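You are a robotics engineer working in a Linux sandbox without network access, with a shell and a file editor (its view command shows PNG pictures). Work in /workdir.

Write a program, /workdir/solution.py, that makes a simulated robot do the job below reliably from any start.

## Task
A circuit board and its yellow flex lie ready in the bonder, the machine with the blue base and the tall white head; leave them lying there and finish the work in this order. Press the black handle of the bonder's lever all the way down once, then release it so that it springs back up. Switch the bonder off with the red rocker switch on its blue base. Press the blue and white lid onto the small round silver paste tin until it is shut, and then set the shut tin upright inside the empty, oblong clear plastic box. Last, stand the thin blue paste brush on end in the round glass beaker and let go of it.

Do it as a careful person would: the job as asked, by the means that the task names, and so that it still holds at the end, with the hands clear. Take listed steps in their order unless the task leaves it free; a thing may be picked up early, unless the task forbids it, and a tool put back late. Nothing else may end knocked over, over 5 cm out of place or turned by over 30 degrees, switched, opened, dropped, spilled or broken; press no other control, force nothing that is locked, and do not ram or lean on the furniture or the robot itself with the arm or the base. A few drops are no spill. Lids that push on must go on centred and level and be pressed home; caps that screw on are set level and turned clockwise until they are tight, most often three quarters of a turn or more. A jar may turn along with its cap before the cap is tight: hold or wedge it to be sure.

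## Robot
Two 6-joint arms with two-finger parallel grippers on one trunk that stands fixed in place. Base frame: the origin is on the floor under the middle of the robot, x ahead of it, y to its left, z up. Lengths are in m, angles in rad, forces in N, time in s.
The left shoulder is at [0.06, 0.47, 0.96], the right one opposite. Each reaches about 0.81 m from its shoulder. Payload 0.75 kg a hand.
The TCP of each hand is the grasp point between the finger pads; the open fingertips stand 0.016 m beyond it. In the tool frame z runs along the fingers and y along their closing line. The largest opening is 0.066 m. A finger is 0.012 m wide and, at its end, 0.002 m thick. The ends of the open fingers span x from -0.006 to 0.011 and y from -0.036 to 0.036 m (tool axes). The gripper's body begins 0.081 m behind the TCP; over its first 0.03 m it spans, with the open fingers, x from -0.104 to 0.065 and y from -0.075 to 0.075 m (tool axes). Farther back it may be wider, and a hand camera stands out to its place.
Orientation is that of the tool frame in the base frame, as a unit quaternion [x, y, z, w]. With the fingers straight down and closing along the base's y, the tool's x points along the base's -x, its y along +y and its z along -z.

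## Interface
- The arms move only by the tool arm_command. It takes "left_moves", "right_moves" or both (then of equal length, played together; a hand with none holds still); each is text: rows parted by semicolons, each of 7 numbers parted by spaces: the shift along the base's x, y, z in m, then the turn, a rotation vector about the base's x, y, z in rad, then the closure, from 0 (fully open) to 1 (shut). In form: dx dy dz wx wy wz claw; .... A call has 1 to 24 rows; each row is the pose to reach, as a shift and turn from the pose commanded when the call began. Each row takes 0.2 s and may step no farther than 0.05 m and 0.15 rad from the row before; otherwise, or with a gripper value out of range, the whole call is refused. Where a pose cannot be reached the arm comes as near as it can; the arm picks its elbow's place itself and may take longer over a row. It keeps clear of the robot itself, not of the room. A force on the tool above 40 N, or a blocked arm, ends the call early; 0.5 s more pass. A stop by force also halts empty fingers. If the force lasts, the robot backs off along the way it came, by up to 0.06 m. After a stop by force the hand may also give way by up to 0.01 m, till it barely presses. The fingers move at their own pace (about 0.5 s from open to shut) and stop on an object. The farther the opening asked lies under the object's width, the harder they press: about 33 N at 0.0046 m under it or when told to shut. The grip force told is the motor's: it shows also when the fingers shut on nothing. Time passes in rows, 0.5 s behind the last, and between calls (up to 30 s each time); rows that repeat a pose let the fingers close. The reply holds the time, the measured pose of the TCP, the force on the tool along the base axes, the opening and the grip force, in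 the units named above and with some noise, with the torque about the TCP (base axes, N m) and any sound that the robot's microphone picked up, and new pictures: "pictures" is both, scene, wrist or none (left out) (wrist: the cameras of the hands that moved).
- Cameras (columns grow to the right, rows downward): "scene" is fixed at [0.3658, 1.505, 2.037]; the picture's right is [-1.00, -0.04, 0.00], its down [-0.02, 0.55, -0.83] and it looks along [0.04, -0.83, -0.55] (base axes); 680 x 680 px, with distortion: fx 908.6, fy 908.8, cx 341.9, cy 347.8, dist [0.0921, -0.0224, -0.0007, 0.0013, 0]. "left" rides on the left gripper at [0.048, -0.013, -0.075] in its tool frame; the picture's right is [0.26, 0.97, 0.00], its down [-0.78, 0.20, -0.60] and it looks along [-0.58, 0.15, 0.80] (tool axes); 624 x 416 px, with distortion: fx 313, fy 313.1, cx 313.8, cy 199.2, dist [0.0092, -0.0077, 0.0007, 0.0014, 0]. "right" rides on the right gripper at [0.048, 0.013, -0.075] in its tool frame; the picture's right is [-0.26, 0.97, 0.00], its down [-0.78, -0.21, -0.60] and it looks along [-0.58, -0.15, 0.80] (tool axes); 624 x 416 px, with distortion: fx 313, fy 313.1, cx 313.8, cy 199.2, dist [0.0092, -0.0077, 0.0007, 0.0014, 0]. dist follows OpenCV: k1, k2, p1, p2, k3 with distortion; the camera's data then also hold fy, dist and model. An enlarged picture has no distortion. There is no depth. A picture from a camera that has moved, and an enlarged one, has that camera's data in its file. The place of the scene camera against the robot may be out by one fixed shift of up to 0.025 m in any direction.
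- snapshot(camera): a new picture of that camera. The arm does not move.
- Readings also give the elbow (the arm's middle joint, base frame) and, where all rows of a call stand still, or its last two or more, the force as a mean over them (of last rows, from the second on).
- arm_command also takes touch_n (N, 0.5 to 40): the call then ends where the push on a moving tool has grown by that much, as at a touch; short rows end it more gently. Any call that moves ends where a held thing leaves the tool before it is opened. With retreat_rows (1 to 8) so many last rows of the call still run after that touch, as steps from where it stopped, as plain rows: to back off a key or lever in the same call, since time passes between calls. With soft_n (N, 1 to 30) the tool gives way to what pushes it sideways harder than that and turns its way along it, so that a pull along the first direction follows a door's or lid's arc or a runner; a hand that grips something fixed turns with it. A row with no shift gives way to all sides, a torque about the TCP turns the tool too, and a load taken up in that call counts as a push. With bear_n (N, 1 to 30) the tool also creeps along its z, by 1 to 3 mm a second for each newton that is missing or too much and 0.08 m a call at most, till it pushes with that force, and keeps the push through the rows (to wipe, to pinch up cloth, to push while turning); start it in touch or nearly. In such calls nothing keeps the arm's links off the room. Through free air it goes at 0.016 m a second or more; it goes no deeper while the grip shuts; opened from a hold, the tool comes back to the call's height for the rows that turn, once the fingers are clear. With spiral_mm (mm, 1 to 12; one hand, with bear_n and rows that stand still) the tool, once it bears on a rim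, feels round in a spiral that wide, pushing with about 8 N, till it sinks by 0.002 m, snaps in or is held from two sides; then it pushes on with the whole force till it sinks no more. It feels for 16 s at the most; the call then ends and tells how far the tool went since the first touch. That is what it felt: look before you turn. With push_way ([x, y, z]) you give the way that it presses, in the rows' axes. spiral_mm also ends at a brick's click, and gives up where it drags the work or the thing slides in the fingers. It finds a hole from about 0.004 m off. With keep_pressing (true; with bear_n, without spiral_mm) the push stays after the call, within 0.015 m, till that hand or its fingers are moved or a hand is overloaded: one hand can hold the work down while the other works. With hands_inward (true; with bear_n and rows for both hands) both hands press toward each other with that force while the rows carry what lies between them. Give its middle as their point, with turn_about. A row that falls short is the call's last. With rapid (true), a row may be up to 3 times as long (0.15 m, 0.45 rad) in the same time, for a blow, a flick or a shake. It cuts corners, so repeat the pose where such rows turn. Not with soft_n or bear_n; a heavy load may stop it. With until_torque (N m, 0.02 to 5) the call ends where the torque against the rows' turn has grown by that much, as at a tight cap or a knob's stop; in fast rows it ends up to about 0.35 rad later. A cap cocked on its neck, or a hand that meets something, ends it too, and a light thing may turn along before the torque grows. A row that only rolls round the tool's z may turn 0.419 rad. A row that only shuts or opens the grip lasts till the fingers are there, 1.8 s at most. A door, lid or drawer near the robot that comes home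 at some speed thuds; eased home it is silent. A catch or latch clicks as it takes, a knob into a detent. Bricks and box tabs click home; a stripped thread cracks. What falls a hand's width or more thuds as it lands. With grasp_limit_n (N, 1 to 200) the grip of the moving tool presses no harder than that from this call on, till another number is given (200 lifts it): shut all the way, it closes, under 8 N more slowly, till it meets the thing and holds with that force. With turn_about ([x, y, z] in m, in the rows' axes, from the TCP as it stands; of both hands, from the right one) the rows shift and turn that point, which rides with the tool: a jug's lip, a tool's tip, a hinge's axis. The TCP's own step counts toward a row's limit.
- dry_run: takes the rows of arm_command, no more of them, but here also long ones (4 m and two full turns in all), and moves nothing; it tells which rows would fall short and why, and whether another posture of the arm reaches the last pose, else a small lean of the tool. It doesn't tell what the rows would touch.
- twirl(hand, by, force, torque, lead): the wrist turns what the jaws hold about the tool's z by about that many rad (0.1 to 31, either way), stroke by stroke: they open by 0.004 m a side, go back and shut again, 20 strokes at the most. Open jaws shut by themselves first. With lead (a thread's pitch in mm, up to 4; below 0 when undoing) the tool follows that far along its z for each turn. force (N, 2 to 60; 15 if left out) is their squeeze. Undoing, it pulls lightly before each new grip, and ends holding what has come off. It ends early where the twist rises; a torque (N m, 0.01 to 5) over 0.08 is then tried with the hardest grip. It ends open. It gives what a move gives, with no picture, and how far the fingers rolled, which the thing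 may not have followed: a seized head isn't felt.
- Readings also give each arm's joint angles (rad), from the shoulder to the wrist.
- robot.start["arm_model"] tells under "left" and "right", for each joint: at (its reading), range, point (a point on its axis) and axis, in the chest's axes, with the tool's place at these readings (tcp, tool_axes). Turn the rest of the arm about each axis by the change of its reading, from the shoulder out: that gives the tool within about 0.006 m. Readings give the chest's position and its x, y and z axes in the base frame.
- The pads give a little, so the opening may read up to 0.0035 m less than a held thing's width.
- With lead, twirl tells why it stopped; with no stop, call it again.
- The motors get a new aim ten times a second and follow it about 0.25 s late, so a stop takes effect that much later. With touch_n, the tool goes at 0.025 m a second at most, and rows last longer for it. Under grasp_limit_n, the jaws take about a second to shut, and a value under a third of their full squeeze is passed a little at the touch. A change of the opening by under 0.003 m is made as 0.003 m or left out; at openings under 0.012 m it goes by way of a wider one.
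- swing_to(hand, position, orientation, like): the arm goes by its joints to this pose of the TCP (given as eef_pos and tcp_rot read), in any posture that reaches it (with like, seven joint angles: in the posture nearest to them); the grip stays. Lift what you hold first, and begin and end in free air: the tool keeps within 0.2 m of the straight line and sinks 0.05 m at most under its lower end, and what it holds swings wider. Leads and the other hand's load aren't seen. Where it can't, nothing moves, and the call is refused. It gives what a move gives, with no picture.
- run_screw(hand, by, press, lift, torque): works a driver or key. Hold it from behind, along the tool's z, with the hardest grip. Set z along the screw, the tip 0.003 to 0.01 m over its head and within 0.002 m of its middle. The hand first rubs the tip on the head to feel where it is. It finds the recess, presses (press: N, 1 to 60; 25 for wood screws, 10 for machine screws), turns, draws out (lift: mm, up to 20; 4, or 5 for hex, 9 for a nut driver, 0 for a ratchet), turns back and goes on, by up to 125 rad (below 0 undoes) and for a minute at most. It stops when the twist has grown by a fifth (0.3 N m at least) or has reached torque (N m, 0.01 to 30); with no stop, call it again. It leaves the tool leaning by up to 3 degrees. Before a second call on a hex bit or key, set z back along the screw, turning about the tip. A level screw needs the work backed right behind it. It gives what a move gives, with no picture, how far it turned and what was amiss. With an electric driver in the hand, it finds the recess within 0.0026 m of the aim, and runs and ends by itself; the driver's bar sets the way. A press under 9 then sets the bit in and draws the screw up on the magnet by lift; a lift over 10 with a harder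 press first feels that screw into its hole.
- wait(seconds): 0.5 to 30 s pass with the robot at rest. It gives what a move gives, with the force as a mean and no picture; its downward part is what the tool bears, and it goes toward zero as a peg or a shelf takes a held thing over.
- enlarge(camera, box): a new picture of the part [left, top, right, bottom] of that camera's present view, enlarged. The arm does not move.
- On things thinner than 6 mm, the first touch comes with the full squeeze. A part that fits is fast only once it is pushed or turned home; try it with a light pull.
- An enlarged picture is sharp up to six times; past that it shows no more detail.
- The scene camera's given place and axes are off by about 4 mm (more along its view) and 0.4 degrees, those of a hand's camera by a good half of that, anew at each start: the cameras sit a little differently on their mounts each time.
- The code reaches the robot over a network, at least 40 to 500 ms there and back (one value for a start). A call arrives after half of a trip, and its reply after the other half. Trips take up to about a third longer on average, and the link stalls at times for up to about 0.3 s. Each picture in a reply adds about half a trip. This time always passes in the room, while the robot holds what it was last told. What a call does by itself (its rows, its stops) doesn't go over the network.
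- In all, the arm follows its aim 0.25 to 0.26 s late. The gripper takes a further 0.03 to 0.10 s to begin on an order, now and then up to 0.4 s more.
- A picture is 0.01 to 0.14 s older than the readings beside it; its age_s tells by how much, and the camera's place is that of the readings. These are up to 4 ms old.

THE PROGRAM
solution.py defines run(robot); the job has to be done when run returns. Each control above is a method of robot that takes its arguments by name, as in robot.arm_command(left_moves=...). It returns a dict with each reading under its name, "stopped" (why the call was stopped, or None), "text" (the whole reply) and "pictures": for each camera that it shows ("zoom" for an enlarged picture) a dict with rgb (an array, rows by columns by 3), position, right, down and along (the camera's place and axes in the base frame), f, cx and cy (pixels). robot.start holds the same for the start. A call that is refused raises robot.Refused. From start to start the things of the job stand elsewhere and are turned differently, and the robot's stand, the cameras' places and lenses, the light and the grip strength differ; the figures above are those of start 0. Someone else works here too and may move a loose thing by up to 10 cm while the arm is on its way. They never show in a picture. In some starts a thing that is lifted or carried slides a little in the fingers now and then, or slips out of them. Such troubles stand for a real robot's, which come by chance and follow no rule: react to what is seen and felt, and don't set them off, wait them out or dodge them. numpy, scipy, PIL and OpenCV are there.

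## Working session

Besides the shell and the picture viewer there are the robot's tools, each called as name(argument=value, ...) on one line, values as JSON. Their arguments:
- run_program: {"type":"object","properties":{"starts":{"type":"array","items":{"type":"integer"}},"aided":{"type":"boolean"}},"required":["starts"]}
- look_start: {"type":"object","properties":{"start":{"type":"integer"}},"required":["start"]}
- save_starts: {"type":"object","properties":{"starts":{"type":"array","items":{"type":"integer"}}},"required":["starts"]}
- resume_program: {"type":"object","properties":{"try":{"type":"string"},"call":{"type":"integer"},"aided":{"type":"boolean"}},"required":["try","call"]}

Start 0 reads:
t: 0.0
left_eef_pos: [0.3003, 0.4703, 1.1578]
left_tcp_rot: [0.0, 1.0, -0.001, -0.004]
left_contact_force: [-0.1, -0.1, 0.6]
left_moment: [-0.08, 0.01, -0.03]
left_opening: 0.066
left_finger_force: 0.1
left_joint angles: [-0.002, -0.337, 0.0, 1.587, 0.002, 1.901, -0.003]
left_elbow: [0.017, 0.47, 1.2629]
right_eef_pos: [0.3008, -0.4705, 1.158]
right_tcp_rot: [0.001, 1.0, -0.001, -0.003]
right_contact_force: [-0.7, 0.6, 0.1]
right_moment: [-0.01, 0.01, -0.01]
right_opening: 0.066
right_finger_force: 0.1
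right_joint angles: [0.0, -0.335, 0.0, 1.585, -0.002, 1.901, 0.0]
right_elbow: [0.0182, -0.4701, 1.263]
chest position: [0.0, -0.0, 0.9599]
chest axes: [[1.0, 0.0, 0.0], [0.0, 1.0, 0.0], [0.0, 0.0, 1.0]]
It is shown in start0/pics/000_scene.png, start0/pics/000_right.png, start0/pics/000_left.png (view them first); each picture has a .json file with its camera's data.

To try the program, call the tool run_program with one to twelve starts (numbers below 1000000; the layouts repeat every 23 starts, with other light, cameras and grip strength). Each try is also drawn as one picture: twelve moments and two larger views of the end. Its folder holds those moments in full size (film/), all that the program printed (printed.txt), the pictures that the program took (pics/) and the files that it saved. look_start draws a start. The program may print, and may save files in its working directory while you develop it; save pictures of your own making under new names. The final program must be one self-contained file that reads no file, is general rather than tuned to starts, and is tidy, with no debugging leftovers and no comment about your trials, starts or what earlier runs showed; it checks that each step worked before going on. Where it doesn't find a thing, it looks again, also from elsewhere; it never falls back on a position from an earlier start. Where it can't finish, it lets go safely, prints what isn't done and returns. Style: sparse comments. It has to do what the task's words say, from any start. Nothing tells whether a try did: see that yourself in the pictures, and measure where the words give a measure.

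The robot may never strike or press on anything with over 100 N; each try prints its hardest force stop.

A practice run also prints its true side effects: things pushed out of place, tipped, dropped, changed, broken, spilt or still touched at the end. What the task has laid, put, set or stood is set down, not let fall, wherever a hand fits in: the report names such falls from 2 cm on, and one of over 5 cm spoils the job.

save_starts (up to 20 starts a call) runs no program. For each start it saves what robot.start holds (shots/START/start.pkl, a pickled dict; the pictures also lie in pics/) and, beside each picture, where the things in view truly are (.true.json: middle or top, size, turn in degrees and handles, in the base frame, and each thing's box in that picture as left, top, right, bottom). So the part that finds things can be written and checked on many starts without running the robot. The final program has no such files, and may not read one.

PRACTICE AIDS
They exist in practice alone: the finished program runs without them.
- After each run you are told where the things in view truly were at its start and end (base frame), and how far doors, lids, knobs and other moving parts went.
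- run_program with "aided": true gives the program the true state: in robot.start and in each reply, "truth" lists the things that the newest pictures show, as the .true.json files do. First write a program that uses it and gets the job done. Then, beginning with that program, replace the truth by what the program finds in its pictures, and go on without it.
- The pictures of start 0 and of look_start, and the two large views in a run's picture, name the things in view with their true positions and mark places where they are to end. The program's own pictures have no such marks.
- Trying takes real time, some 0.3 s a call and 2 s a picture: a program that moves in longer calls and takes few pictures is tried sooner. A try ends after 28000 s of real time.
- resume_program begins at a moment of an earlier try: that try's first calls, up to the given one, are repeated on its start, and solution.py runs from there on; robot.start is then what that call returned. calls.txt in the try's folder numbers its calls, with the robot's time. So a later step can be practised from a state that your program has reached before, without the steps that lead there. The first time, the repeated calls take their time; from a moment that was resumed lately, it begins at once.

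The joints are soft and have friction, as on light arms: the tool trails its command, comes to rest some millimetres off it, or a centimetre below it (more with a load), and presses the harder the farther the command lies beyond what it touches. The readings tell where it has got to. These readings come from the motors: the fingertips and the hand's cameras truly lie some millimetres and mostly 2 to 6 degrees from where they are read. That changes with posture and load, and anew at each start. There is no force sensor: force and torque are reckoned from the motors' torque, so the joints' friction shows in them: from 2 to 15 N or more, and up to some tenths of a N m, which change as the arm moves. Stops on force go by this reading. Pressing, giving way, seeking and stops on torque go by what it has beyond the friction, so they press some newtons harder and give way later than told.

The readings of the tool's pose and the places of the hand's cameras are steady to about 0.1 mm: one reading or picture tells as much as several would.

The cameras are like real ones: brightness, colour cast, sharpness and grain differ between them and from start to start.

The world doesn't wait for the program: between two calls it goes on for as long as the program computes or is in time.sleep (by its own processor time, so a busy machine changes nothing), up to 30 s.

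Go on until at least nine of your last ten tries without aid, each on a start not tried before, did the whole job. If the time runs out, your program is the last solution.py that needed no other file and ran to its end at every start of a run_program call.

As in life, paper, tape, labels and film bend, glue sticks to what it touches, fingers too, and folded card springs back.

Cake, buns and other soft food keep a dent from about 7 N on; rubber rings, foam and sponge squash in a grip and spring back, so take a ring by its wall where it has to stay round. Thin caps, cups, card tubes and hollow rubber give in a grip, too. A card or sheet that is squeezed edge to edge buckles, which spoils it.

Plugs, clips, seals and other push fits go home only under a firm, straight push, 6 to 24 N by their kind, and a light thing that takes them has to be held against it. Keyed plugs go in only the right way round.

```bash
cd /workdir; ls -laR . | head -50; cat start0/pics/*.json; nproc; free -g; python3 -V
```

```text
.:
total 16
drwxr-xr-x  4 agent agent 4096 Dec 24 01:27 .
drwxr-xr-x 22 root  root  4096 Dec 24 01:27 ..
drwxr-xr-x  2 agent agent 4096 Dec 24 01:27 pics
drwxr-xr-x  3 agent agent 4096 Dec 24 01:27 start0

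./pics:
total 8
drwxr-xr-x 2 agent agent 4096 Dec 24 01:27 .
drwxr-xr-x 4 agent agent 4096 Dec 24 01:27 ..

./start0:
total 12
drwxr-xr-x 3 agent agent 4096 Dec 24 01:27 .
drwxr-xr-x 4 agent agent 4096 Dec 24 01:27 ..
drwxr-xr-x 2 agent agent 4096 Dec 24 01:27 pics

./start0/pics:
total 1252
drwxr-xr-x 2 agent agent   4096 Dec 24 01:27 .
drwxr-xr-x 3 agent agent   4096 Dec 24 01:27 ..
-rw-r--r-- 1 agent agent    276 Jan  1  1970 000_left.json
-rw-r--r-- 1 agent agent 347125 Jan  1  1970 000_left.png
-rw-r--r-- 1 agent agent    277 Jan  1  1970 000_right.json
-rw-r--r-- 1 agent agent 327379 Jan  1  1970 000_right.png
-rw-r--r-- 1 agent agent    274 Jan  1  1970 000_scene.json
-rw-r--r-- 1 agent agent 583704 Jan  1  1970 000_scene.png
{"position": [0.2524, 0.4575, 1.2332], "right": [-0.2557, 0.9668, 0.0004], "down": [0.7814, 0.2065, 0.5889], "along": [0.5693, 0.1509, -0.8082], "f": 313.0, "cx": 313.8, "cy": 199.2, "fy": 313.1, "dist": [0.0092, -0.0077, 0.0007, 0.0014, 0], "model": "radial", "age_s": 0.025}{"position": [0.2544, -0.4577, 1.2336], "right": [0.2577, 0.9662, -0.0041], "down": [0.7803, -0.2056, 0.5906], "along": [0.5697, -0.1554, -0.807], "f": 313.0, "cx": 313.8, "cy": 199.2, "fy": 313.1, "dist": [0.0092, -0.0077, 0.0007, 0.0014, 0], "model": "radial", "age_s": 0.04}{"position": [0.3658, 1.505, 2.037], "right": [-0.999, -0.0442, 0.0], "down": [-0.0243, 0.5502, -0.8347], "along": [0.0369, -0.8339, -0.5507], "f": 908.6, "cx": 341.9, "cy": 347.8, "fy": 908.8, "dist": [0.0921, -0.0224, -0.0007, 0.0013, 0], "model": "radial", "age_s": 0.03}2
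               total        used        free      shared  buff/cache   available
Mem:               3           0           3           0           0           3
Swap:              0           0           0
Python 3.13.15
```

View /workdir/start0/pics/000_scene.png

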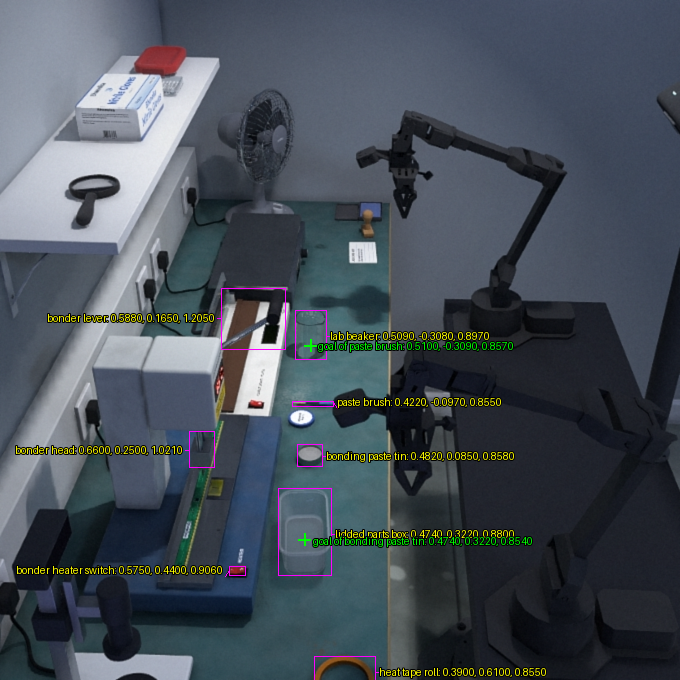

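View /workdir/start0/pics/000_right.png

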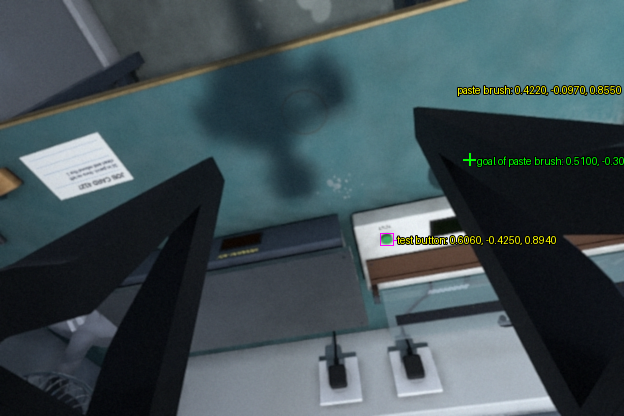

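View /workdir/start0/pics/000_left.png

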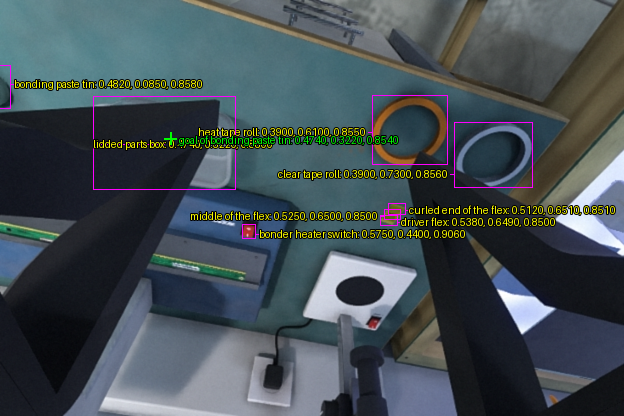

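save_starts(starts=[0,1,2,3,4,5,6,7,8,9,10,11,12,13,14,15,16,17,18,19])

```text
shots/0: start.pkl, pics/000_scene.true.json, pics/000_right.true.json, pics/000_left.true.json
shots/1: start.pkl, pics/000_scene.true.json, pics/000_right.true.json, pics/000_left.true.json
shots/2: start.pkl, pics/000_scene.true.json, pics/000_right.true.json, pics/000_left.true.json
shots/3: start.pkl, pics/000_scene.true.json, pics/000_right.true.json, pics/000_left.true.json
shots/4: start.pkl, pics/000_scene.true.json, pics/000_right.true.json, pics/000_left.true.json
shots/5: start.pkl, pics/000_scene.true.json, pics/000_right.true.json, pics/000_left.true.json
shots/6: start.pkl, pics/000_scene.true.json, pics/000_right.true.json, pics/000_left.true.json
shots/7: start.pkl, pics/000_scene.true.json, pics/000_right.true.json, pics/000_left.true.json
shots/8: start.pkl, pics/000_scene.true.json, pics/000_right.true.json, pics/000_left.true.json
shots/9: start.pkl, pics/000_scene.true.json, pics/000_right.true.json, pics/000_left.true.json
shots/10: start.pkl, pics/000_scene.true.json, pics/000_right.true.json, pics/000_left.true.json
shots/11: start.pkl, pics/000_scene.true.json, pics/000_right.true.json, pics/000_left.true.json
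shots/12: start.pkl, pics/000_scene.true.json, pics/000_right.true.json, pics/000_left.true.json
shots/13: start.pkl, pics/000_scene.true.json, pics/000_right.true.json, pics/000_left.true.json
shots/14: start.pkl, pics/000_scene.true.json, pics/000_right.true.json, pics/000_left.true.json
shots/15: start.pkl, pics/000_scene.true.json, pics/000_right.true.json, pics/000_left.true.json
shots/16: start.pkl, pics/000_scene.true.json, pics/000_right.true.json, pics/000_left.true.json
shots/17: start.pkl, pics/000_scene.true.json, pics/000_right.true.json, pics/000_left.true.json
shots/18: start.pkl, pics/000_scene.true.json, pics/000_right.true.json, pics/000_left.true.json
shots/19: start.pkl, pics/000_scene.true.json, pics/000_right.true.json, pics/000_left.true.json
```

save_starts(starts=[20,21,22,23,24,25,26,27,28,29,30,31,32,33,34,35,36,37,38,39])

```text
shots/20: start.pkl, pics/000_scene.true.json, pics/000_right.true.json, pics/000_left.true.json
shots/21: start.pkl, pics/000_scene.true.json, pics/000_right.true.json, pics/000_left.true.json
shots/22: start.pkl, pics/000_scene.true.json, pics/000_right.true.json, pics/000_left.true.json
shots/23: start.pkl, pics/000_scene.true.json, pics/000_right.true.json, pics/000_left.true.json
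shots/24: start.pkl, pics/000_scene.true.json, pics/000_right.true.json, pics/000_left.true.json
shots/25: start.pkl, pics/000_scene.true.json, pics/000_right.true.json, pics/000_left.true.json
shots/26: start.pkl, pics/000_scene.true.json, pics/000_right.true.json, pics/000_left.true.json
shots/27: start.pkl, pics/000_scene.true.json, pics/000_right.true.json, pics/000_left.true.json
shots/28: start.pkl, pics/000_scene.true.json, pics/000_right.true.json, pics/000_left.true.json
shots/29: start.pkl, pics/000_scene.true.json, pics/000_right.true.json, pics/000_left.true.json
shots/30: start.pkl, pics/000_scene.true.json, pics/000_right.true.json, pics/000_left.true.json
shots/31: start.pkl, pics/000_scene.true.json, pics/000_right.true.json, pics/000_left.true.json
shots/32: start.pkl, pics/000_scene.true.json, pics/000_right.true.json, pics/000_left.true.json
shots/33: start.pkl, pics/000_scene.true.json, pics/000_right.true.json, pics/000_left.true.json
shots/34: start.pkl, pics/000_scene.true.json, pics/000_right.true.json, pics/000_left.true.json
shots/35: start.pkl, pics/000_scene.true.json, pics/000_right.true.json, pics/000_left.true.json
shots/36: start.pkl, pics/000_scene.true.json, pics/000_right.true.json, pics/000_left.true.json
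shots/37: start.pkl, pics/000_scene.true.json, pics/000_right.true.json, pics/000_left.true.json
shots/38: start.pkl, pics/000_scene.true.json, pics/000_right.true.json, pics/000_left.true.json
shots/39: start.pkl, pics/000_scene.true.json, pics/000_right.true.json, pics/000_left.true.json
```

```bash
cd /workdir; ls shots/0 shots/0/pics; cat shots/0/pics/000_scene.true.json; echo; python3 -c "
import pickle
d=pickle.load(open('shots/0/start.pkl','rb'))
for k,v in d.items():
    if k=='pictures':
        for c,p in v.items(): print(c,{a:(b if a!='rgb' else b.shape) for a,b in p.items()})
    else: print(k,repr(v)[:2500])
"; python3 -m pip list 2>/dev/null; which gcc g++ cc
```

```text
shots/0:
pics
start.pkl

shots/0/pics:
000_left.json
000_left.png
000_left.true.json
000_right.json
000_right.png
000_right.true.json
000_scene.json
000_scene.png
000_scene.true.json
{"time_s": 0.0, "things": [{"name": "bonder lever", "centre": [0.588, 0.165, 1.205], "handles": [[0.53, 0.147, 1.245]], "moves": "turns", "axis": [0.0, -1.0, 0.0], "pivot": [0.68, 0.182, 1.14], "now": -0.0, "shut_open": [0.0, 62.0], "box": [221, 288, 285, 349]}, {"name": "bonder heater switch", "centre": [0.575, 0.44, 0.906], "handles": [[0.576, 0.44, 0.908]], "moves": "turns", "axis": [0.0, 1.0, 0.0], "pivot": [0.575, 0.44, 0.904], "now": 9.0, "shut_open": [-9.0, 9.0], "box": [229, 566, 245, 575]}, {"name": "bonding paste tin", "centre": [0.482, 0.085, 0.858], "size": [0.05, 0.05, 0.016], "yaw": -66.0, "tilt": 0, "foot_top_z": [0.85, 0.866], "box": [297, 444, 322, 466]}, {"name": "chip box", "top": [0.474, 0.322, 0.854], "size": [0.13, 0.058], "yaw": 96.0}, {"name": "paste brush", "centre": [0.422, -0.097, 0.855], "size": [0.225, 0.009, 0.01], "yaw": 3.0, "tilt": 0, "foot_top_z": [0.85, 0.86], "box": [292, 401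, 333, 406]}, {"name": "lab beaker", "centre": [0.509, -0.308, 0.897], "size": [0.075, 0.071, 0.095], "yaw": -35.0, "tilt": 0, "foot_top_z": [0.85, 0.945], "box": [295, 310, 326, 359]}, {"name": "heat tape roll", "centre": [0.39, 0.61, 0.855], "size": [0.092, 0.092, 0.01], "yaw": -90.0, "tilt": 0, "foot_top_z": [0.85, 0.86], "box": [314, 656, 375, 696]}, {"name": "lidded parts box", "centre": [0.474, 0.322, 0.88], "size": [0.162, 0.09, 0.061], "yaw": 96.0, "tilt": 0, "foot_top_z": [0.85, 0.911], "box": [278, 488, 331, 575]}, {"name": "test button", "centre": [0.606, -0.425, 0.894], "handles": [[0.606, -0.425, 0.898]], "moves": "slides", "axis": [0.0, 0.0, -1.0], "now": -0.0, "shut_open": [0.0, 0.003]}, {"name": "clear tape roll", "centre": [0.39, 0.73, 0.856], "size": [0.092, 0.092, 0.012], "yaw": -90.0, "tilt": 0, "foot_top_z": [0.85, 0.862]}, {"name": "curled end of the flex", "centre": [0.512, 0.651, 0.851], "moves": "turns", "axis": [-0.09, -1.0, 0.0], "pivot": [0.519, 0.651, 0.85], "now": 1.3, "shut_open": [0.0, 80.0]}, {"name": "middle of the flex", "centre": [0.525, 0.65, 0.85], "moves": "turns", "axis": [-0.09, -1.0, 0.0], "pivot": [0.532, 0.649, 0.85], "now": 0.0, "shut_open": [0.0, 80.0]}, {"name": "driver flex", "centre": [0.538, 0.649, 0.85], "size": [0.013, 0.023, 0.0], "yaw": 175.0, "tilt": 0, "foot_top_z": [0.85, 0.85]}, {"name": "bonder head", "centre": [0.66, 0.25, 1.021], "moves": "slides", "axis": [0.0, 0.0, -1.0], "now": 0.0, "shut_open": [0.0, 0.043], "box": [189, 431, 214, 467]}]}
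stopped None
text 't: 0.0\nleft_eef_pos: [0.3003, 0.4703, 1.1578]\nleft_tcp_rot: [0.0, 1.0, -0.001, -0.004]\nleft_contact_force: [-0.1, -0.1, 0.6]\nleft_moment: [-0.08, 0.01, -0.03]\nleft_opening: 0.066\nleft_finger_force: 0.1\nleft_joint angles: [-0.002, -0.337, 0.0, 1.587, 0.002, 1.901, -0.003]\nleft_elbow: [0.017, 0.47, 1.2629]\nright_eef_pos: [0.3008, -0.4705, 1.158]\nright_tcp_rot: [0.001, 1.0, -0.001, -0.003]\nright_contact_force: [-0.7, 0.6, 0.1]\nright_moment: [-0.01, 0.01, -0.01]\nright_opening: 0.066\nright_finger_force: 0.1\nright_joint angles: [0.0, -0.335, 0.0, 1.585, -0.002, 1.901, 0.0]\nright_elbow: [0.0182, -0.4701, 1.263]\nchest position: [0.0, -0.0, 0.9599]\nchest axes: [[1.0, 0.0, 0.0], [0.0, 1.0, 0.0], [0.0, 0.0, 1.0]]'
t 0.0
left_eef_pos [0.3003, 0.4703, 1.1578]
left_tcp_rot [0.0, 1.0, -0.001, -0.004]
left_contact_force [-0.1, -0.1, 0.6]
left_moment [-0.08, 0.01, -0.03]
left_opening 0.066
left_finger_force 0.1
left_joint angles [-0.002, -0.337, 0.0, 1.587, 0.002, 1.901, -0.003]
left_elbow [0.017, 0.47, 1.2629]
right_eef_pos [0.3008, -0.4705, 1.158]
right_tcp_rot [0.001, 1.0, -0.001, -0.003]
right_contact_force [-0.7, 0.6, 0.1]
right_moment [-0.01, 0.01, -0.01]
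right_opening 0.066
right_finger_force 0.1
right_joint angles [0.0, -0.335, 0.0, 1.585, -0.002, 1.901, 0.0]
right_elbow [0.0182, -0.4701, 1.263]
chest position [0.0, -0.0, 0.9599]
chest axes [[1.0, 0.0, 0.0], [0.0, 1.0, 0.0], [0.0, 0.0, 1.0]]
scene {'position': array([0.3658, 1.505 , 2.037 ]), 'right': array([-0.999 , -0.0442,  0.    ]), 'down': array([-0.0243,  0.5502, -0.8347]), 'along': array([ 0.0369, -0.8339, -0.5507]), 'f': 908.6, 'cx': 341.9, 'cy': 347.8, 'fy': 908.8, 'dist': array([ 0.0921, -0.0224, -0.0007,  0.0013,  0.    ]), 'model': 'radial', 'age_s': 0.03, 'rgb': (680, 680, 3)}
right {'position': array([ 0.2544, -0.4577,  1.2336]), 'right': array([ 0.2577,  0.9662, -0.0041]), 'down': array([ 0.7803, -0.2056,  0.5906]), 'along': array([ 0.5697, -0.1554, -0.807 ]), 'f': 313.0, 'cx': 313.8, 'cy': 199.2, 'fy': 313.1, 'dist': array([ 0.0092, -0.0077,  0.0007,  0.0014,  0.    ]), 'model': 'radial', 'age_s': 0.04, 'rgb': (416, 624, 3)}
left {'position': array([0.2524, 0.4575, 1.2332]), 'right': array([-2.557e-01,  9.668e-01,  4.000e-04]), 'down': array([0.7814, 0.2065, 0.5889]), 'along': array([ 0.5693,  0.1509, -0.8082]), 'f': 313.0, 'cx': 313.8, 'cy': 199.2, 'fy': 313.1, 'dist': array([ 0.0092, -0.0077,  0.0007,  0.0014,  0.    ]), 'model': 'radial', 'age_s': 0.025, 'rgb': (416, 624, 3)}
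arm_model {'left': {'at': [-0.00175, -0.33598, 0.0, 1.58581, 0.00122, 1.90084, -0.00279], 'range': [[-3.05433, 3.05433], [-1.81514, 1.22173], [0.0, 0.0], [0.03491, 3.10669], [-3.05433, 3.05433], [-1.8326, 2.19911], [-3.05433, 3.05433]], 'point': [[0.06, 0.47, -0.048], [0.06, 0.47, 0.0], [0.06, 0.47, 0.0], [0.0173, 0.4699, 0.3029], [0.2071, 0.4703, 0.366], [0.302, 0.4704, 0.3975], [0.301, 0.4703, 0.2928]], 'axis': [[0.0, 0.0, -1.0], [-0.0018, 1.0, 0.0], [0.0, 0.0, 0.0], [-0.0018, 1.0, 0.0], [-0.9489, -0.0017, -0.3155], [-0.0014, 1.0, -0.0011], [0.0091, 0.0012, 1.0]], 'slides': [False, False, False, False, False, False, False], 'tcp': [0.3002, 0.4702, 0.1978], 'tool_axes': [[-1.0, 0.0007, 0.0083], [0.0007, 1.0, -0.0012], [-0.0083, -0.0012, -1.0]]}, 'right': {'at': [-0.00087, -0.33528, 0.0, 1.58458, -0.00122, 1.89997, 0.00035], 'range': [[-3.05433, 3.05433], [-1.81514, 1.22173], [0.0, 0.0], [0.03491, 3.10669], [-3.05433, 3.05433], [-1.8326, 2.19911], [-3.05433, 3.05433]], 'point': [[0.06, -0.47, -0.0481], [0.06, -0.47, 0.0], [0.06, -0.47, 0.0], [0.0175, -0.47, 0.3029], [0.2073, -0.4701, 0.3661], [0.3022, -0.4702, 0.3977], [0.3013, -0.4703, 0.2929]], 'axis': [[0.0, 0.0, 1.0], [0.0008, 1.0, 0.0], [0.0, 0.0, 0.0], [0.0008, 1.0, 0.0], [0.9488, -0.0008, 0.3159], [0.0012, 1.0, -0.0011], [-0.0078, -0.0011, -1.0]], 'slides': [False, False, False, False, False, False, False], 'tcp': [0.3007, -0.4704, 0.1979], 'tool_axes': [[-1.0, 0.0023, 0.007], [0.0023, 1.0, -0.0011], [-0.007, -0.0011, -1.0]]}}which: no gcc in (/usr/local/sbin:/usr/local/bin:/usr/sbin:/usr/bin:/sbin:/bin)
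which: no g++ in (/usr/local/sbin:/usr/local/bin:/usr/sbin:/usr/bin:/sbin:/bin)
which: no cc in (/usr/local/sbin:/usr/local/bin:/usr/sbin:/usr/bin:/sbin:/bin)
```

```bash
cd /workdir; mkdir -p dev view; python3 -c "
import numpy,scipy,cv2,PIL;print(numpy.__version__,scipy.__version__,cv2.__version__,PIL.__version__)
import pkgutil; print([m.name for m in pkgutil.iter_modules() if 'site-packages' in str(m.module_finder)])
"
cat > dev/layout.py <<'E'
import json,pickle,sys
for s in range(0,26):
    T={}
    for c in ['scene','left','right']:
        for t in json.load(open(f'shots/{s}/pics/000_{c}.true.json'))['things']: T[t['name']]=t
    d=pickle.load(open(f'shots/{s}/start.pkl','rb'))
    def f(n,k='centre'):
        if n not in T: return '-'
        v=T[n][k]
        if k=='handles': v=v[0]
        return ','.join('%.3f'%x for x in v)+(' y%d'%T[n]['yaw'] if 'yaw' in T[n] else '')
    print(s,'cam',d['pictures']['scene']['position'].round(2),'H',f('bonder lever','handles'),'ax',T['bonder lever']['axis'][0],'sw',f('bonder heater switch'),'| tin',f('bonding paste tin'),'| br',f('paste brush'),'| bk',f('lab beaker'),'| box',f('lidded parts box'))
    if s<3: print(list(T))
E
python3 dev/layout.py
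python3 -c "
import cv2,numpy as np
ims=[cv2.imread(f'shots/{s}/pics/000_scene.png') for s in range(1,7)]
cv2.imwrite('view/a.png',np.vstack([np.hstack(ims[:3]),np.hstack(ims[3:])]))"
```

```text
2.3.5 1.16.1 4.12.0 12.3.0
['OpenGL', 'PIL', 'absl', 'etils', 'fsspec', 'glfw', 'importlib_resources', 'mujoco', 'numpy', 'scipy', 'typing_extensions', 'zipp']
0 cam [0.37 1.5  2.04] H 0.530,0.147,1.245 ax 0.0 sw 0.575,0.440,0.906 | tin 0.482,0.085,0.858 y-66 | br 0.422,-0.097,0.855 y3 | bk 0.509,-0.308,0.897 y-35 | box 0.474,0.322,0.880 y96
['bonder lever', 'bonder heater switch', 'bonding paste tin', 'chip box', 'paste brush', 'lab beaker', 'heat tape roll', 'lidded parts box', 'test button', 'clear tape roll', 'curled end of the flex', 'middle of the flex', 'driver flex', 'bonder head']
1 cam [0.47 0.62 1.96] H 0.580,0.147,1.245 ax 0.0 sw 0.625,0.440,0.906 | tin 0.465,0.136,0.858 y163 | br 0.425,-0.083,0.855 y65 | bk 0.450,-0.282,0.897 y64 | box 0.472,0.286,0.880 y-118
['bonder lever', 'bonder heater switch', 'bonding paste tin', 'chip box', 'paste brush', 'lab beaker', 'heat tape roll', 'lidded parts box', 'clear tape roll', 'curled end of the flex', 'test button', 'middle of the flex']
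2 cam [0.63 0.63 1.91] H 0.530,0.147,1.245 ax 0.0 sw 0.575,0.440,0.906 | tin 0.431,-0.010,0.858 y9 | br 0.369,-0.156,0.855 y-94 | bk 0.479,-0.219,0.897 y-147 | box 0.389,0.168,0.880 y-110
['bonder lever', 'bonder heater switch', 'bonding paste tin', 'chip box', 'paste brush', 'lab beaker', 'heat tape roll', 'test button', 'clear tape roll', 'curled end of the flex', 'middle of the flex', 'lidded parts box', 'driver flex', 'bonder head']
3 cam [0.81 0.64 1.84] H 0.480,0.197,1.245 ax 0.0 sw 0.525,0.490,0.906 | tin 0.418,0.189,0.858 y6 | br 0.305,0.064,0.855 y-75 | bk 0.415,-0.236,0.897 y82 | box 0.316,0.279,0.880 y-99
4 cam [0.27 0.67 1.9 ] H 0.530,0.147,1.245 ax 0.0 sw 0.575,0.440,0.906 | tin 0.461,0.141,0.858 y34 | br 0.421,-0.027,0.855 y96 | bk 0.430,-0.267,0.897 y157 | box 0.420,0.291,0.880 y-74
5 cam [ 0.57 -0.8   1.74] H 0.530,0.147,1.245 ax 0.0 sw 0.575,0.440,0.906 | tin 0.500,0.080,0.858 y-90 | br 0.390,-0.058,0.855 y-127 | bk 0.424,-0.238,0.897 y160 | box 0.414,0.203,0.880 y145
6 cam [0.75 1.13 1.85] H 0.480,0.197,1.245 ax 0.0 sw 0.525,0.490,0.906 | tin 0.380,0.121,0.858 y169 | br 0.375,-0.072,0.855 y2 | bk 0.364,-0.177,0.897 y-167 | box 0.352,0.273,0.880 y-128
7 cam [ 0.19 -0.63  1.96] H 0.530,0.197,1.245 ax 0.0 sw 0.575,0.490,0.906 | tin 0.495,0.082,0.858 y9 | br 0.372,0.125,0.855 y114 | bk 0.422,-0.182,0.897 y-137 | box 0.411,0.390,0.880 y-20
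8 cam [0.01 0.44 1.99] H 0.530,0.147,1.245 ax 0.0 sw 0.575,0.440,0.906 | tin 0.491,0.200,0.858 y-88 | br 0.347,-0.079,0.855 y87 | bk 0.427,-0.263,0.897 y-158 | box 0.435,0.368,0.880 y178
9 cam [0.53 0.57 1.98] H 0.530,0.147,1.245 ax 0.0 sw 0.575,0.440,0.906 | tin 0.487,0.095,0.858 y-51 | br 0.405,-0.028,0.855 y96 | bk 0.485,-0.167,0.897 y93 | box 0.418,0.340,0.880 y-103
10 cam [ 0.49 -0.83  1.72] H 0.430,0.247,1.245 ax 0.0 sw 0.475,0.540,0.906 | tin 0.370,0.168,0.858 y84 | br 0.245,0.035,0.855 y-75 | bk 0.359,-0.061,0.897 y-174 | box 0.296,0.407,0.880 y80
11 cam [0.45 0.61 1.96] H 0.530,0.147,1.245 ax 0.0 sw 0.575,0.440,0.906 | tin 0.486,0.101,0.858 y-127 | br 0.394,0.001,0.855 y-98 | bk 0.467,-0.261,0.897 y123 | box 0.473,0.360,0.880 y93
12 cam [0.75 0.65 1.84] H 0.530,0.147,1.245 ax 0.0 sw 0.575,0.440,0.906 | tin 0.451,0.161,0.858 y-146 | br 0.419,-0.099,0.855 y-4 | bk 0.410,-0.187,0.897 y56 | box 0.446,0.347,0.880 y77
13 cam [0.38 0.65 1.93] H 0.530,0.147,1.245 ax 0.0 sw 0.575,0.440,0.906 | tin 0.418,0.146,0.858 y-69 | br 0.400,-0.034,0.855 y93 | bk 0.444,-0.280,0.897 y86 | box 0.451,0.304,0.880 y-61
14 cam [0.85 0.71 1.73] H 0.580,0.147,1.245 ax 0.0 sw 0.625,0.440,0.906 | tin 0.499,0.151,0.858 y-140 | br 0.456,0.023,0.855 y177 | bk 0.500,-0.300,0.897 y-66 | box 0.468,0.304,0.880 y5
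15 cam [ 0.62 -0.71  1.83] H 0.530,0.147,1.245 ax 0.0 sw 0.575,0.440,0.906 | tin 0.499,0.115,0.858 y-98 | br 0.435,0.063,0.855 y-98 | bk 0.443,-0.276,0.897 y-104 | box 0.419,0.327,0.880 y83
16 cam [0.5  0.79 1.76] H 0.530,0.147,1.245 ax 0.0 sw 0.575,0.440,0.906 | tin 0.456,0.060,0.858 y-141 | br 0.365,-0.120,0.855 y111 | bk 0.447,-0.294,0.897 y-99 | box 0.435,0.246,0.880 y-75
17 cam [ 0.22 -0.56  1.98] H 0.580,0.147,1.245 ax 0.0 sw 0.625,0.440,0.906 | tin 0.472,0.076,0.858 y-112 | br 0.470,-0.106,0.855 y83 | bk 0.559,-0.322,0.897 y61 | box 0.453,0.235,0.880 y121
18 cam [0.45 0.85 1.77] H 0.530,0.197,1.245 ax 0.0 sw 0.575,0.490,0.906 | tin 0.394,0.071,0.858 y-7 | br 0.444,-0.053,0.855 y-174 | bk 0.391,-0.199,0.897 y-116 | box 0.396,0.312,0.880 y-142
19 cam [0.78 0.86 1.68] H 0.530,0.247,1.245 ax 0.0 sw 0.575,0.540,0.906 | tin 0.473,0.186,0.858 y-104 | br 0.406,0.105,0.855 y-82 | bk 0.426,-0.171,0.897 y-33 | box 0.395,0.341,0.880 y133
20 cam [-0.16  0.35  1.96] H 0.530,0.147,1.245 ax 0.0 sw 0.575,0.440,0.906 | tin 0.463,0.187,0.858 y-117 | br 0.394,0.043,0.855 y57 | bk 0.377,-0.248,0.897 y63 | box 0.390,0.342,0.880 y139
21 cam [ 0.55 -0.68  1.89] H 0.530,0.147,1.245 ax 0.0 sw 0.575,0.440,0.906 | tin 0.492,0.070,0.858 y152 | br 0.416,-0.005,0.855 y95 | bk 0.399,-0.251,0.897 y31 | box 0.396,0.284,0.880 y-53
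22 cam [ 0.52 -0.66  1.93] H 0.480,0.197,1.245 ax 0.0 sw 0.525,0.490,0.906 | tin 0.425,0.212,0.858 y-179 | br 0.311,0.097,0.855 y-63 | bk 0.343,-0.219,0.897 y157 | box 0.401,0.356,0.880 y-93
23 cam [0.31 0.69 1.87] H 0.530,0.147,1.245 ax 0.0 sw 0.575,0.440,0.906 | tin 0.482,0.085,0.858 y-66 | br 0.422,-0.097,0.855 y3 | bk 0.509,-0.308,0.897 y-35 | box 0.474,0.322,0.880 y96
24 cam [ 0.54 -0.65  1.92] H 0.580,0.147,1.245 ax 0.0 sw 0.625,0.440,0.906 | tin 0.465,0.136,0.858 y163 | br 0.425,-0.083,0.855 y65 | bk 0.450,-0.282,0.897 y64 | box 0.472,0.286,0.880 y-118
25 cam [0.37 0.6  1.99] H 0.530,0.147,1.245 ax 0.0 sw 0.575,0.440,0.906 | tin 0.431,-0.010,0.858 y9 | br 0.369,-0.156,0.855 y-94 | bk 0.479,-0.219,0.897 y-147 | box 0.389,0.168,0.880 y-110
```

View /workdir/view/a.png

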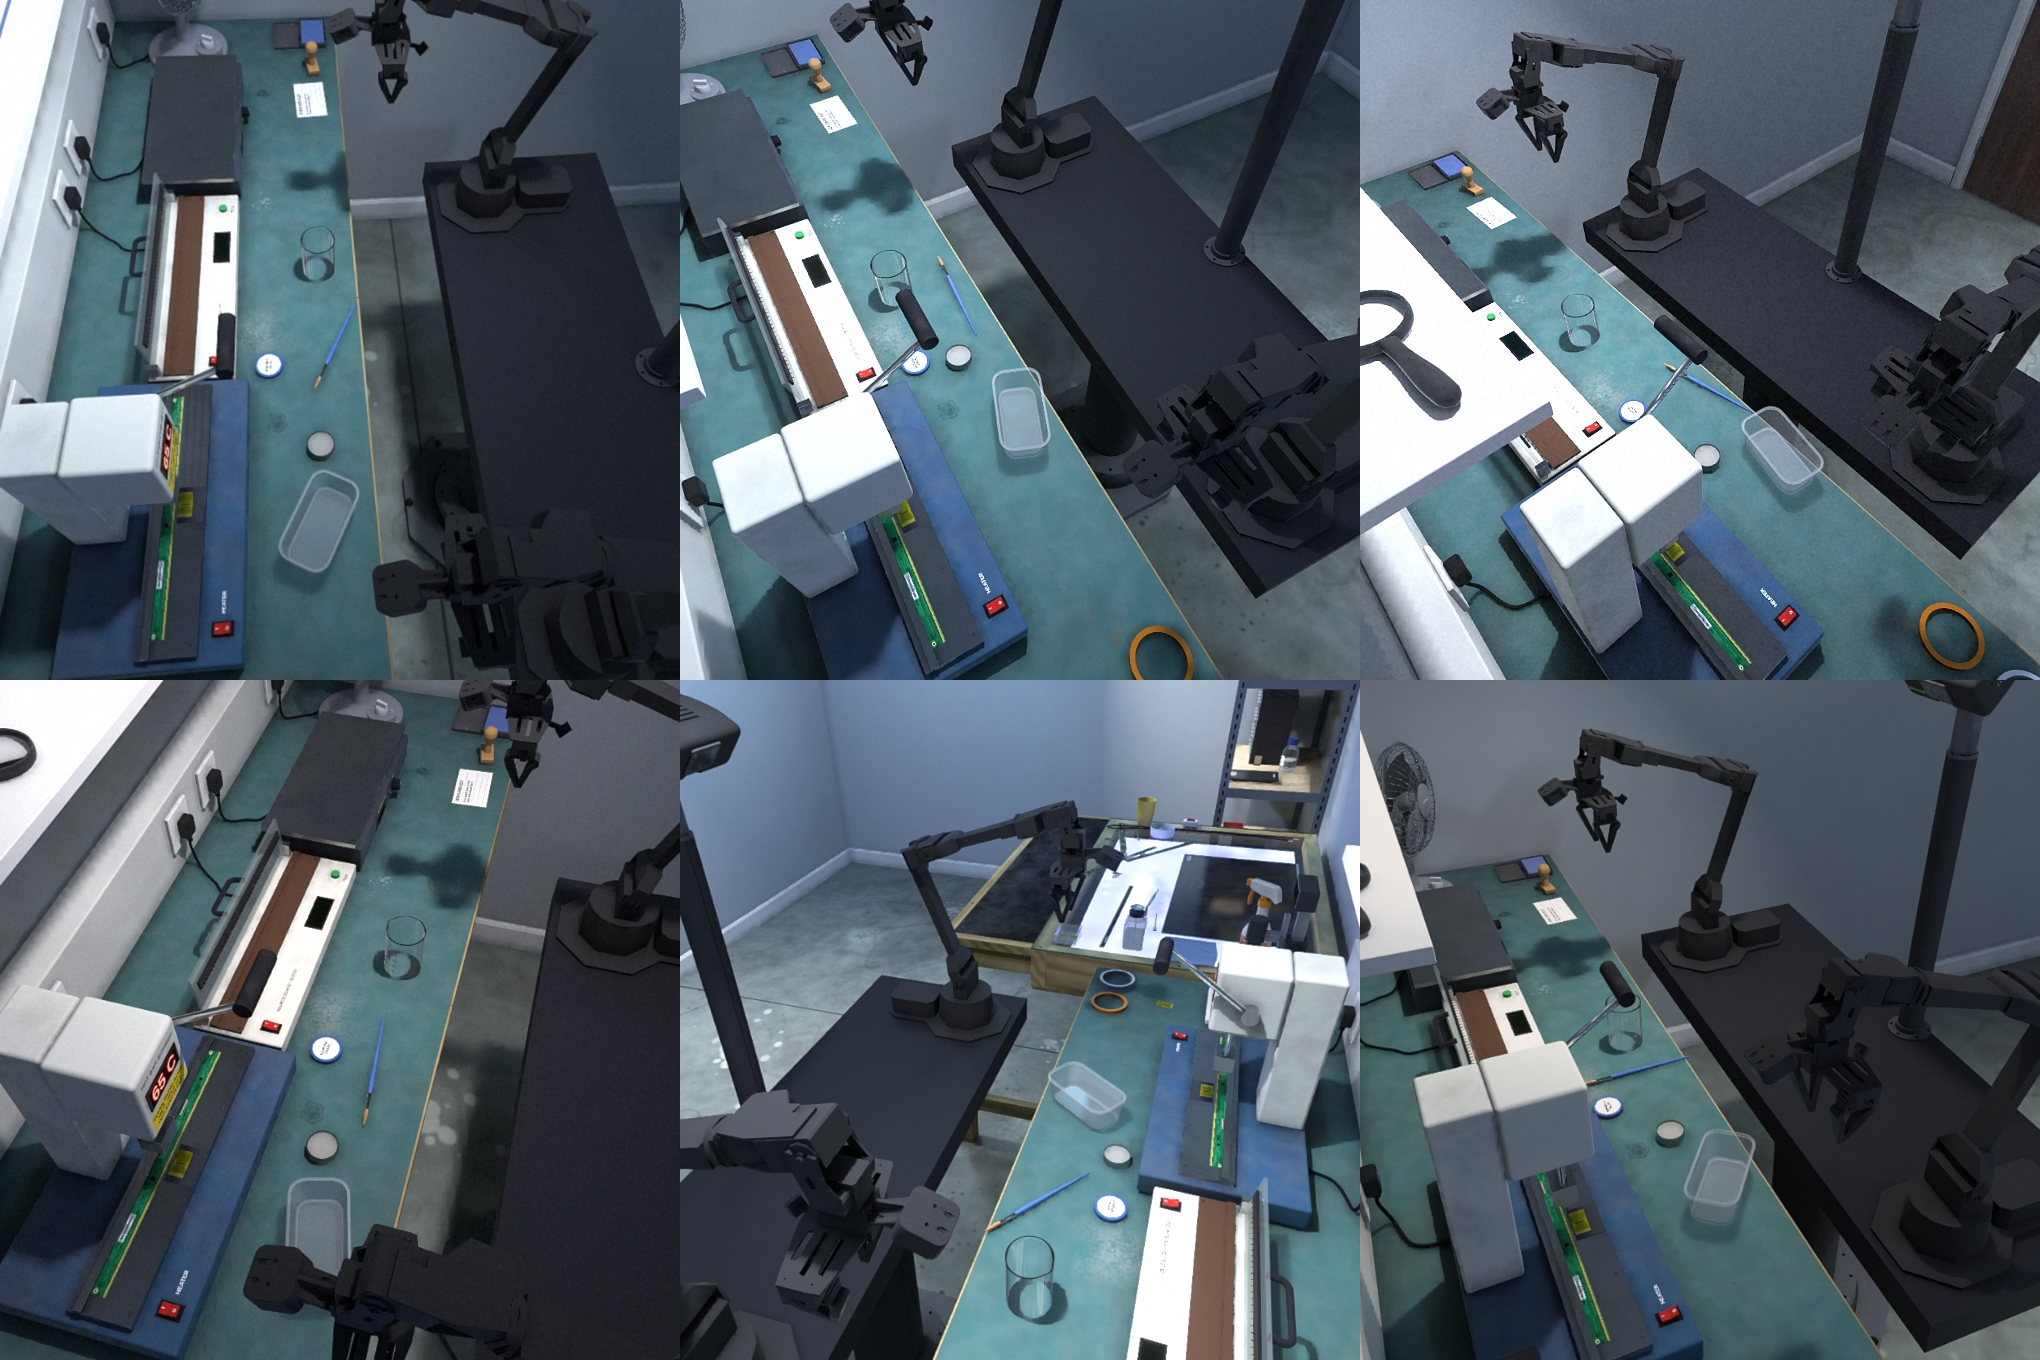

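```bash
cd /workdir; cat > solution.py <<'E'
import numpy as np, cv2, pickle, os
from scipy.spatial.transform import Rotation as Rot
def proj(p, X):
    R=np.array([p['right'],p['down'],p['along']]); v=R@(np.array(X)-p['position'])
    return np.array([p['f']*v[0]/v[2]+p['cx'],p['f']*v[1]/v[2]+p['cy']])
def run(robot):
    print(os.getcwd(), dir(robot))
    s=robot.start
    T={t['name']:t for t in s['truth']} if isinstance(s['truth'],list) else s['truth']
    print(T.keys())
    sc=s['pictures']['scene']
    for n,w in [('bonder heater switch',55),('bonding paste tin',55),('bonder lever',120),('paste brush',100)]:
        u=proj(sc,T[n]['centre'])
        r=robot.enlarge(camera='scene',box=[int(u[0]-w),int(u[1]-w),int(u[0]+w),int(u[1]+w)])
        print(r['text']); print({k:(v if k!='rgb' else v.shape) for k,v in r['pictures']['zoom'].items()})
    rows=';'.join('%f %f %f 0 0 0 0'%tuple(np.array([0.08,-0.35,-0.1])*(i+1)/12) for i in range(12))
    r=robot.arm_command(left_moves=rows,pictures='both')
    print(r['text']); print(r.keys())
    u=proj(sc,np.array(r['left_eef_pos'])+[0,0,0.08]);w=120
    r=robot.enlarge(camera='scene',box=[int(u[0]-w),int(u[1]-w),int(u[0]+w),int(u[1]+w)])
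    r=robot.dry_run(left_moves='0.5 0 0 0 0 0 0')
    print(r)
    r=robot.arm_command(left_moves='0 0 0 0 0 0 1',pictures='wrist')
    rows=';'.join('%f %f %f 0 0 0 1'%tuple(np.array([0.0,0,-0.22])*(i+1)/12) for i in range(12))
    r=robot.arm_command(left_moves=rows,touch_n=10,pictures='wrist')
    print(r['text']);print(r['stopped'])
    r=robot.wait(seconds=1)
    print(r['text'])
E
```

```text
(no output)
```

run_program(starts=[5], aided=true)

```text
start 5: the program ran to its end; ended at 8 s after 10 calls; force stops 0; side effects: bonder lever was not taken as far as it goes; picture: runs/003_start5/film.png
truly, at the start (base frame, m): bonder lever middle [0.588, 0.165, 1.205], turned to -0.0 degrees (shut 0.0, open 62.0); bonder heater switch middle [0.575, 0.44, 0.906], turned to 9.0 degrees (shut -9.0, open 9.0); bonding paste tin middle [0.5, 0.08, 0.858], turned -90.0 degrees; chip box top [0.414, 0.203, 0.854], turned 145.0 degrees; paste brush middle [0.39, -0.058, 0.855], turned -127.0 degrees; lab beaker middle [0.424, -0.238, 0.897], turned 160.0 degrees; heat tape roll middle [0.39, 0.61, 0.855], turned -90.0 degrees; lidded parts box middle [0.414, 0.203, 0.88], turned 145.0 degrees; test button middle [0.606, -0.425, 0.894], slid to -0.0 (shut 0.0, open 0.003); clear tape roll middle [0.39, 0.73, 0.856], turned -90.0 degrees; curled end of the flex middle [0.512, 0.651, 0.851], turned to 1.3 degrees (shut 0.0, open 80.0); middle of the flex middle [0.525, 0.65, 0.85], turned to 0.0 degrees (shut 0.0, open 80.0); driver flex middle [0.538, 0.649, 0.85], turned 175.0 degrees; bonder head middle [0.66, 0.25, 1.021], slid to 0.0 (shut 0.0, open 0.043)
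truly, at the end (base frame, m): bonder lever middle [0.588, 0.165, 1.205], turned to -0.0 degrees (shut 0.0, open 62.0); bonder heater switch middle [0.575, 0.44, 0.906], turned to 9.0 degrees (shut -9.0, open 9.0); bonding paste tin middle [0.5, 0.08, 0.858], turned -90.0 degrees; chip box top [0.414, 0.203, 0.854], turned 145.0 degrees; paste brush middle [0.39, -0.058, 0.855], turned -127.0 degrees; lab beaker middle [0.424, -0.238, 0.897], turned 160.0 degrees; lidded parts box middle [0.414, 0.203, 0.88], turned 145.0 degrees; paste tin lid middle [0.51, -0.04, 0.854], turned -90.0 degrees; tester power switch middle [0.605, -0.035, 0.896], turned to -9.0 degrees (shut -9.0, open 9.0); bonder head middle [0.66, 0.25, 1.021], slid to 0.0 (shut 0.0, open 0.043); hot bar middle [0.66, 0.25, 0.976], slid to -0.0 (shut 0.0, open 0.003); curled end of the flex middle [0.642, 0.237, 0.915], turned to 1.3 degrees (shut 0.0, open 80.0); middle of the flex middle [0.642, 0.25, 0.913], turned to 0.0 degrees (shut 0.0, open 80.0); driver flex middle [0.642, 0.263, 0.913], turned -90.0 degrees; SB-3227 source board middle [0.668, 0.25, 0.913], turned -90.0 degrees; bonder middle [0.683, 0.25, 1.03], turned -90.0 degrees
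truly, parts that move: bonder lever turns from 0 (shut) to 62 (open) degrees: -0 at the start, -0 to -0 on the way, -0 at the end; bonder heater switch turns from -9 (shut) to 9 (open) degrees: 9 at the start, 9 to 9 on the way, 9 at the end; test button slides from 0 (shut) to 3 (open) mm: -0 at the start, -0 to -0 on the way, -0 at the end; curled end of the flex turns from 0 (shut) to 80 (open) degrees: 1.3 at the start, 1.3 to 1.3 on the way, 1.3 at the end; middle of the flex turns from 0 (shut) to 80 (open) degrees: 0 at the start, 0 to 0 on the way, 0 at the end; bonder head slides from 0 (shut) to 43 (open) mm: 0 at the start, 0 to 0 on the way, 0 at the end; tester power switch turns from -9 (shut) to 9 (open) degrees: -9 at the start, -9 to -9 on the way, -9 at the end; hot bar slides from 0 (shut) to 3 (open) mm: -0 at the start, -0 to -0 on the way, -0 at the end
of the flex', 'centre': [0.642, 0.25, 0.913], 'moves': 'turns', 'axis': [1.0, 0.0, 0.0], 'pivot': [0.642, 0.257, 0.913], 'now': 0.0, 'shut_open': [0.0, 80.0]}, {'name': 'driver flex', 'centre': [0.642, 0.263, 0.913], 'size': [0.013, 0.023, 0.0], 'yaw': -90.0, 'tilt': 0, 'foot_top_z': [0.913, 0.913]}, {'name': 'SB-3227 source board', 'centre': [0.668, 0.25, 0.913], 'size': [0.4, 0.02, 0.003], 'yaw': -90.0, 'tilt': 0, 'foot_top_z': [0.912, 0.915]}, {'name': 'bonder', 'centre': [0.683, 0.25, 1.03], 'size': [0.48, 0.275, 0.36], 'yaw': -90.0, 'tilt': 0, 'foot_top_z': [0.85, 1.21]}], 'pictures': {}}
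t: 6.4
left_eef_pos: [0.3783, 0.1211, 1.0532]
left_tcp_rot: [0.001, 1.0, 0.007, -0.003]
left_contact_force: [-13.7, 14.4, -10.9]
left_moment: [-0.36, -0.29, -0.01]
left_opening: 0.0
left_finger_force: 25.7
left_joint angles: [0.834, 0.428, 0.0, 0.995, -0.005, 1.735, 0.831]
left_elbow: [0.1799, 0.3379, 1.208]
right_eef_pos: [0.3003, -0.4705, 1.1588]
right_tcp_rot: [0.003, 1.0, 0.0, -0.003]
right_contact_force: [-0.3, 1.0, -1.9]
right_moment: [-0.13, -0.23, -0.07]
right_opening: 0.066
right_finger_force: 0.2
right_joint angles: [-0.002, -0.337, 0.0, 1.583, 0.0, 1.902, 0.002]
right_elbow: [0.0169, -0.4701, 1.2629]
left joints allow a turn about the tool's z of: [3.84, -2.094]
chest position: [-0.0, 0.0, 0.96]
chest axes: [[1.0, 0.0, 0.0], [0.0, 1.0, 0.0], [0.0, 0.0, 1.0]]
stopped in row 1 (left hand): the force on the tool changed by as much as was asked; the commanded pose now lies on the row's line, as far along as the tool got
stopped in row 1 (left hand): the force on the tool changed by as much as was asked; the commanded pose now lies on the row's line, as far along as the tool got
t: 8.0
left_eef_pos: [0.3782, 0.1209, 1.0547]
left_tcp_rot: [0.001, 1.0, 0.006, -0.002]
left_contact_force: [-13.9, 15.8, -10.7]
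left_mean force: [-13.92, 15.44, -11.03]
left_moment: [-0.37, -0.27, -0.02]
left_opening: 0.0
left_finger_force: 26.1
left_joint angles: [0.834, 0.428, 0.0, 0.988, -0.005, 1.738, 0.831]
left_elbow: [0.1799, 0.3379, 1.208]
right_eef_pos: [0.3003, -0.4705, 1.1588]
right_tcp_rot: [0.003, 1.0, 0.0, -0.003]
right_contact_force: [-0.6, 1.3, -0.6]
right_mean force: [-0.65, 0.72, -1.29]
right_moment: [-0.07, -0.25, -0.04]
right_opening: 0.066
right_finger_force: 0.1
right_joint angles: [-0.002, -0.337, 0.0, 1.583, 0.0, 1.902, 0.002]
right_elbow: [0.0169, -0.4701, 1.2629]
chest position: [-0.0, 0.0, 0.96]
chest axes: [[1.0, 0.0, 0.0], [0.0, 1.0, 0.0], [0.0, 0.0, 1.0]]
```

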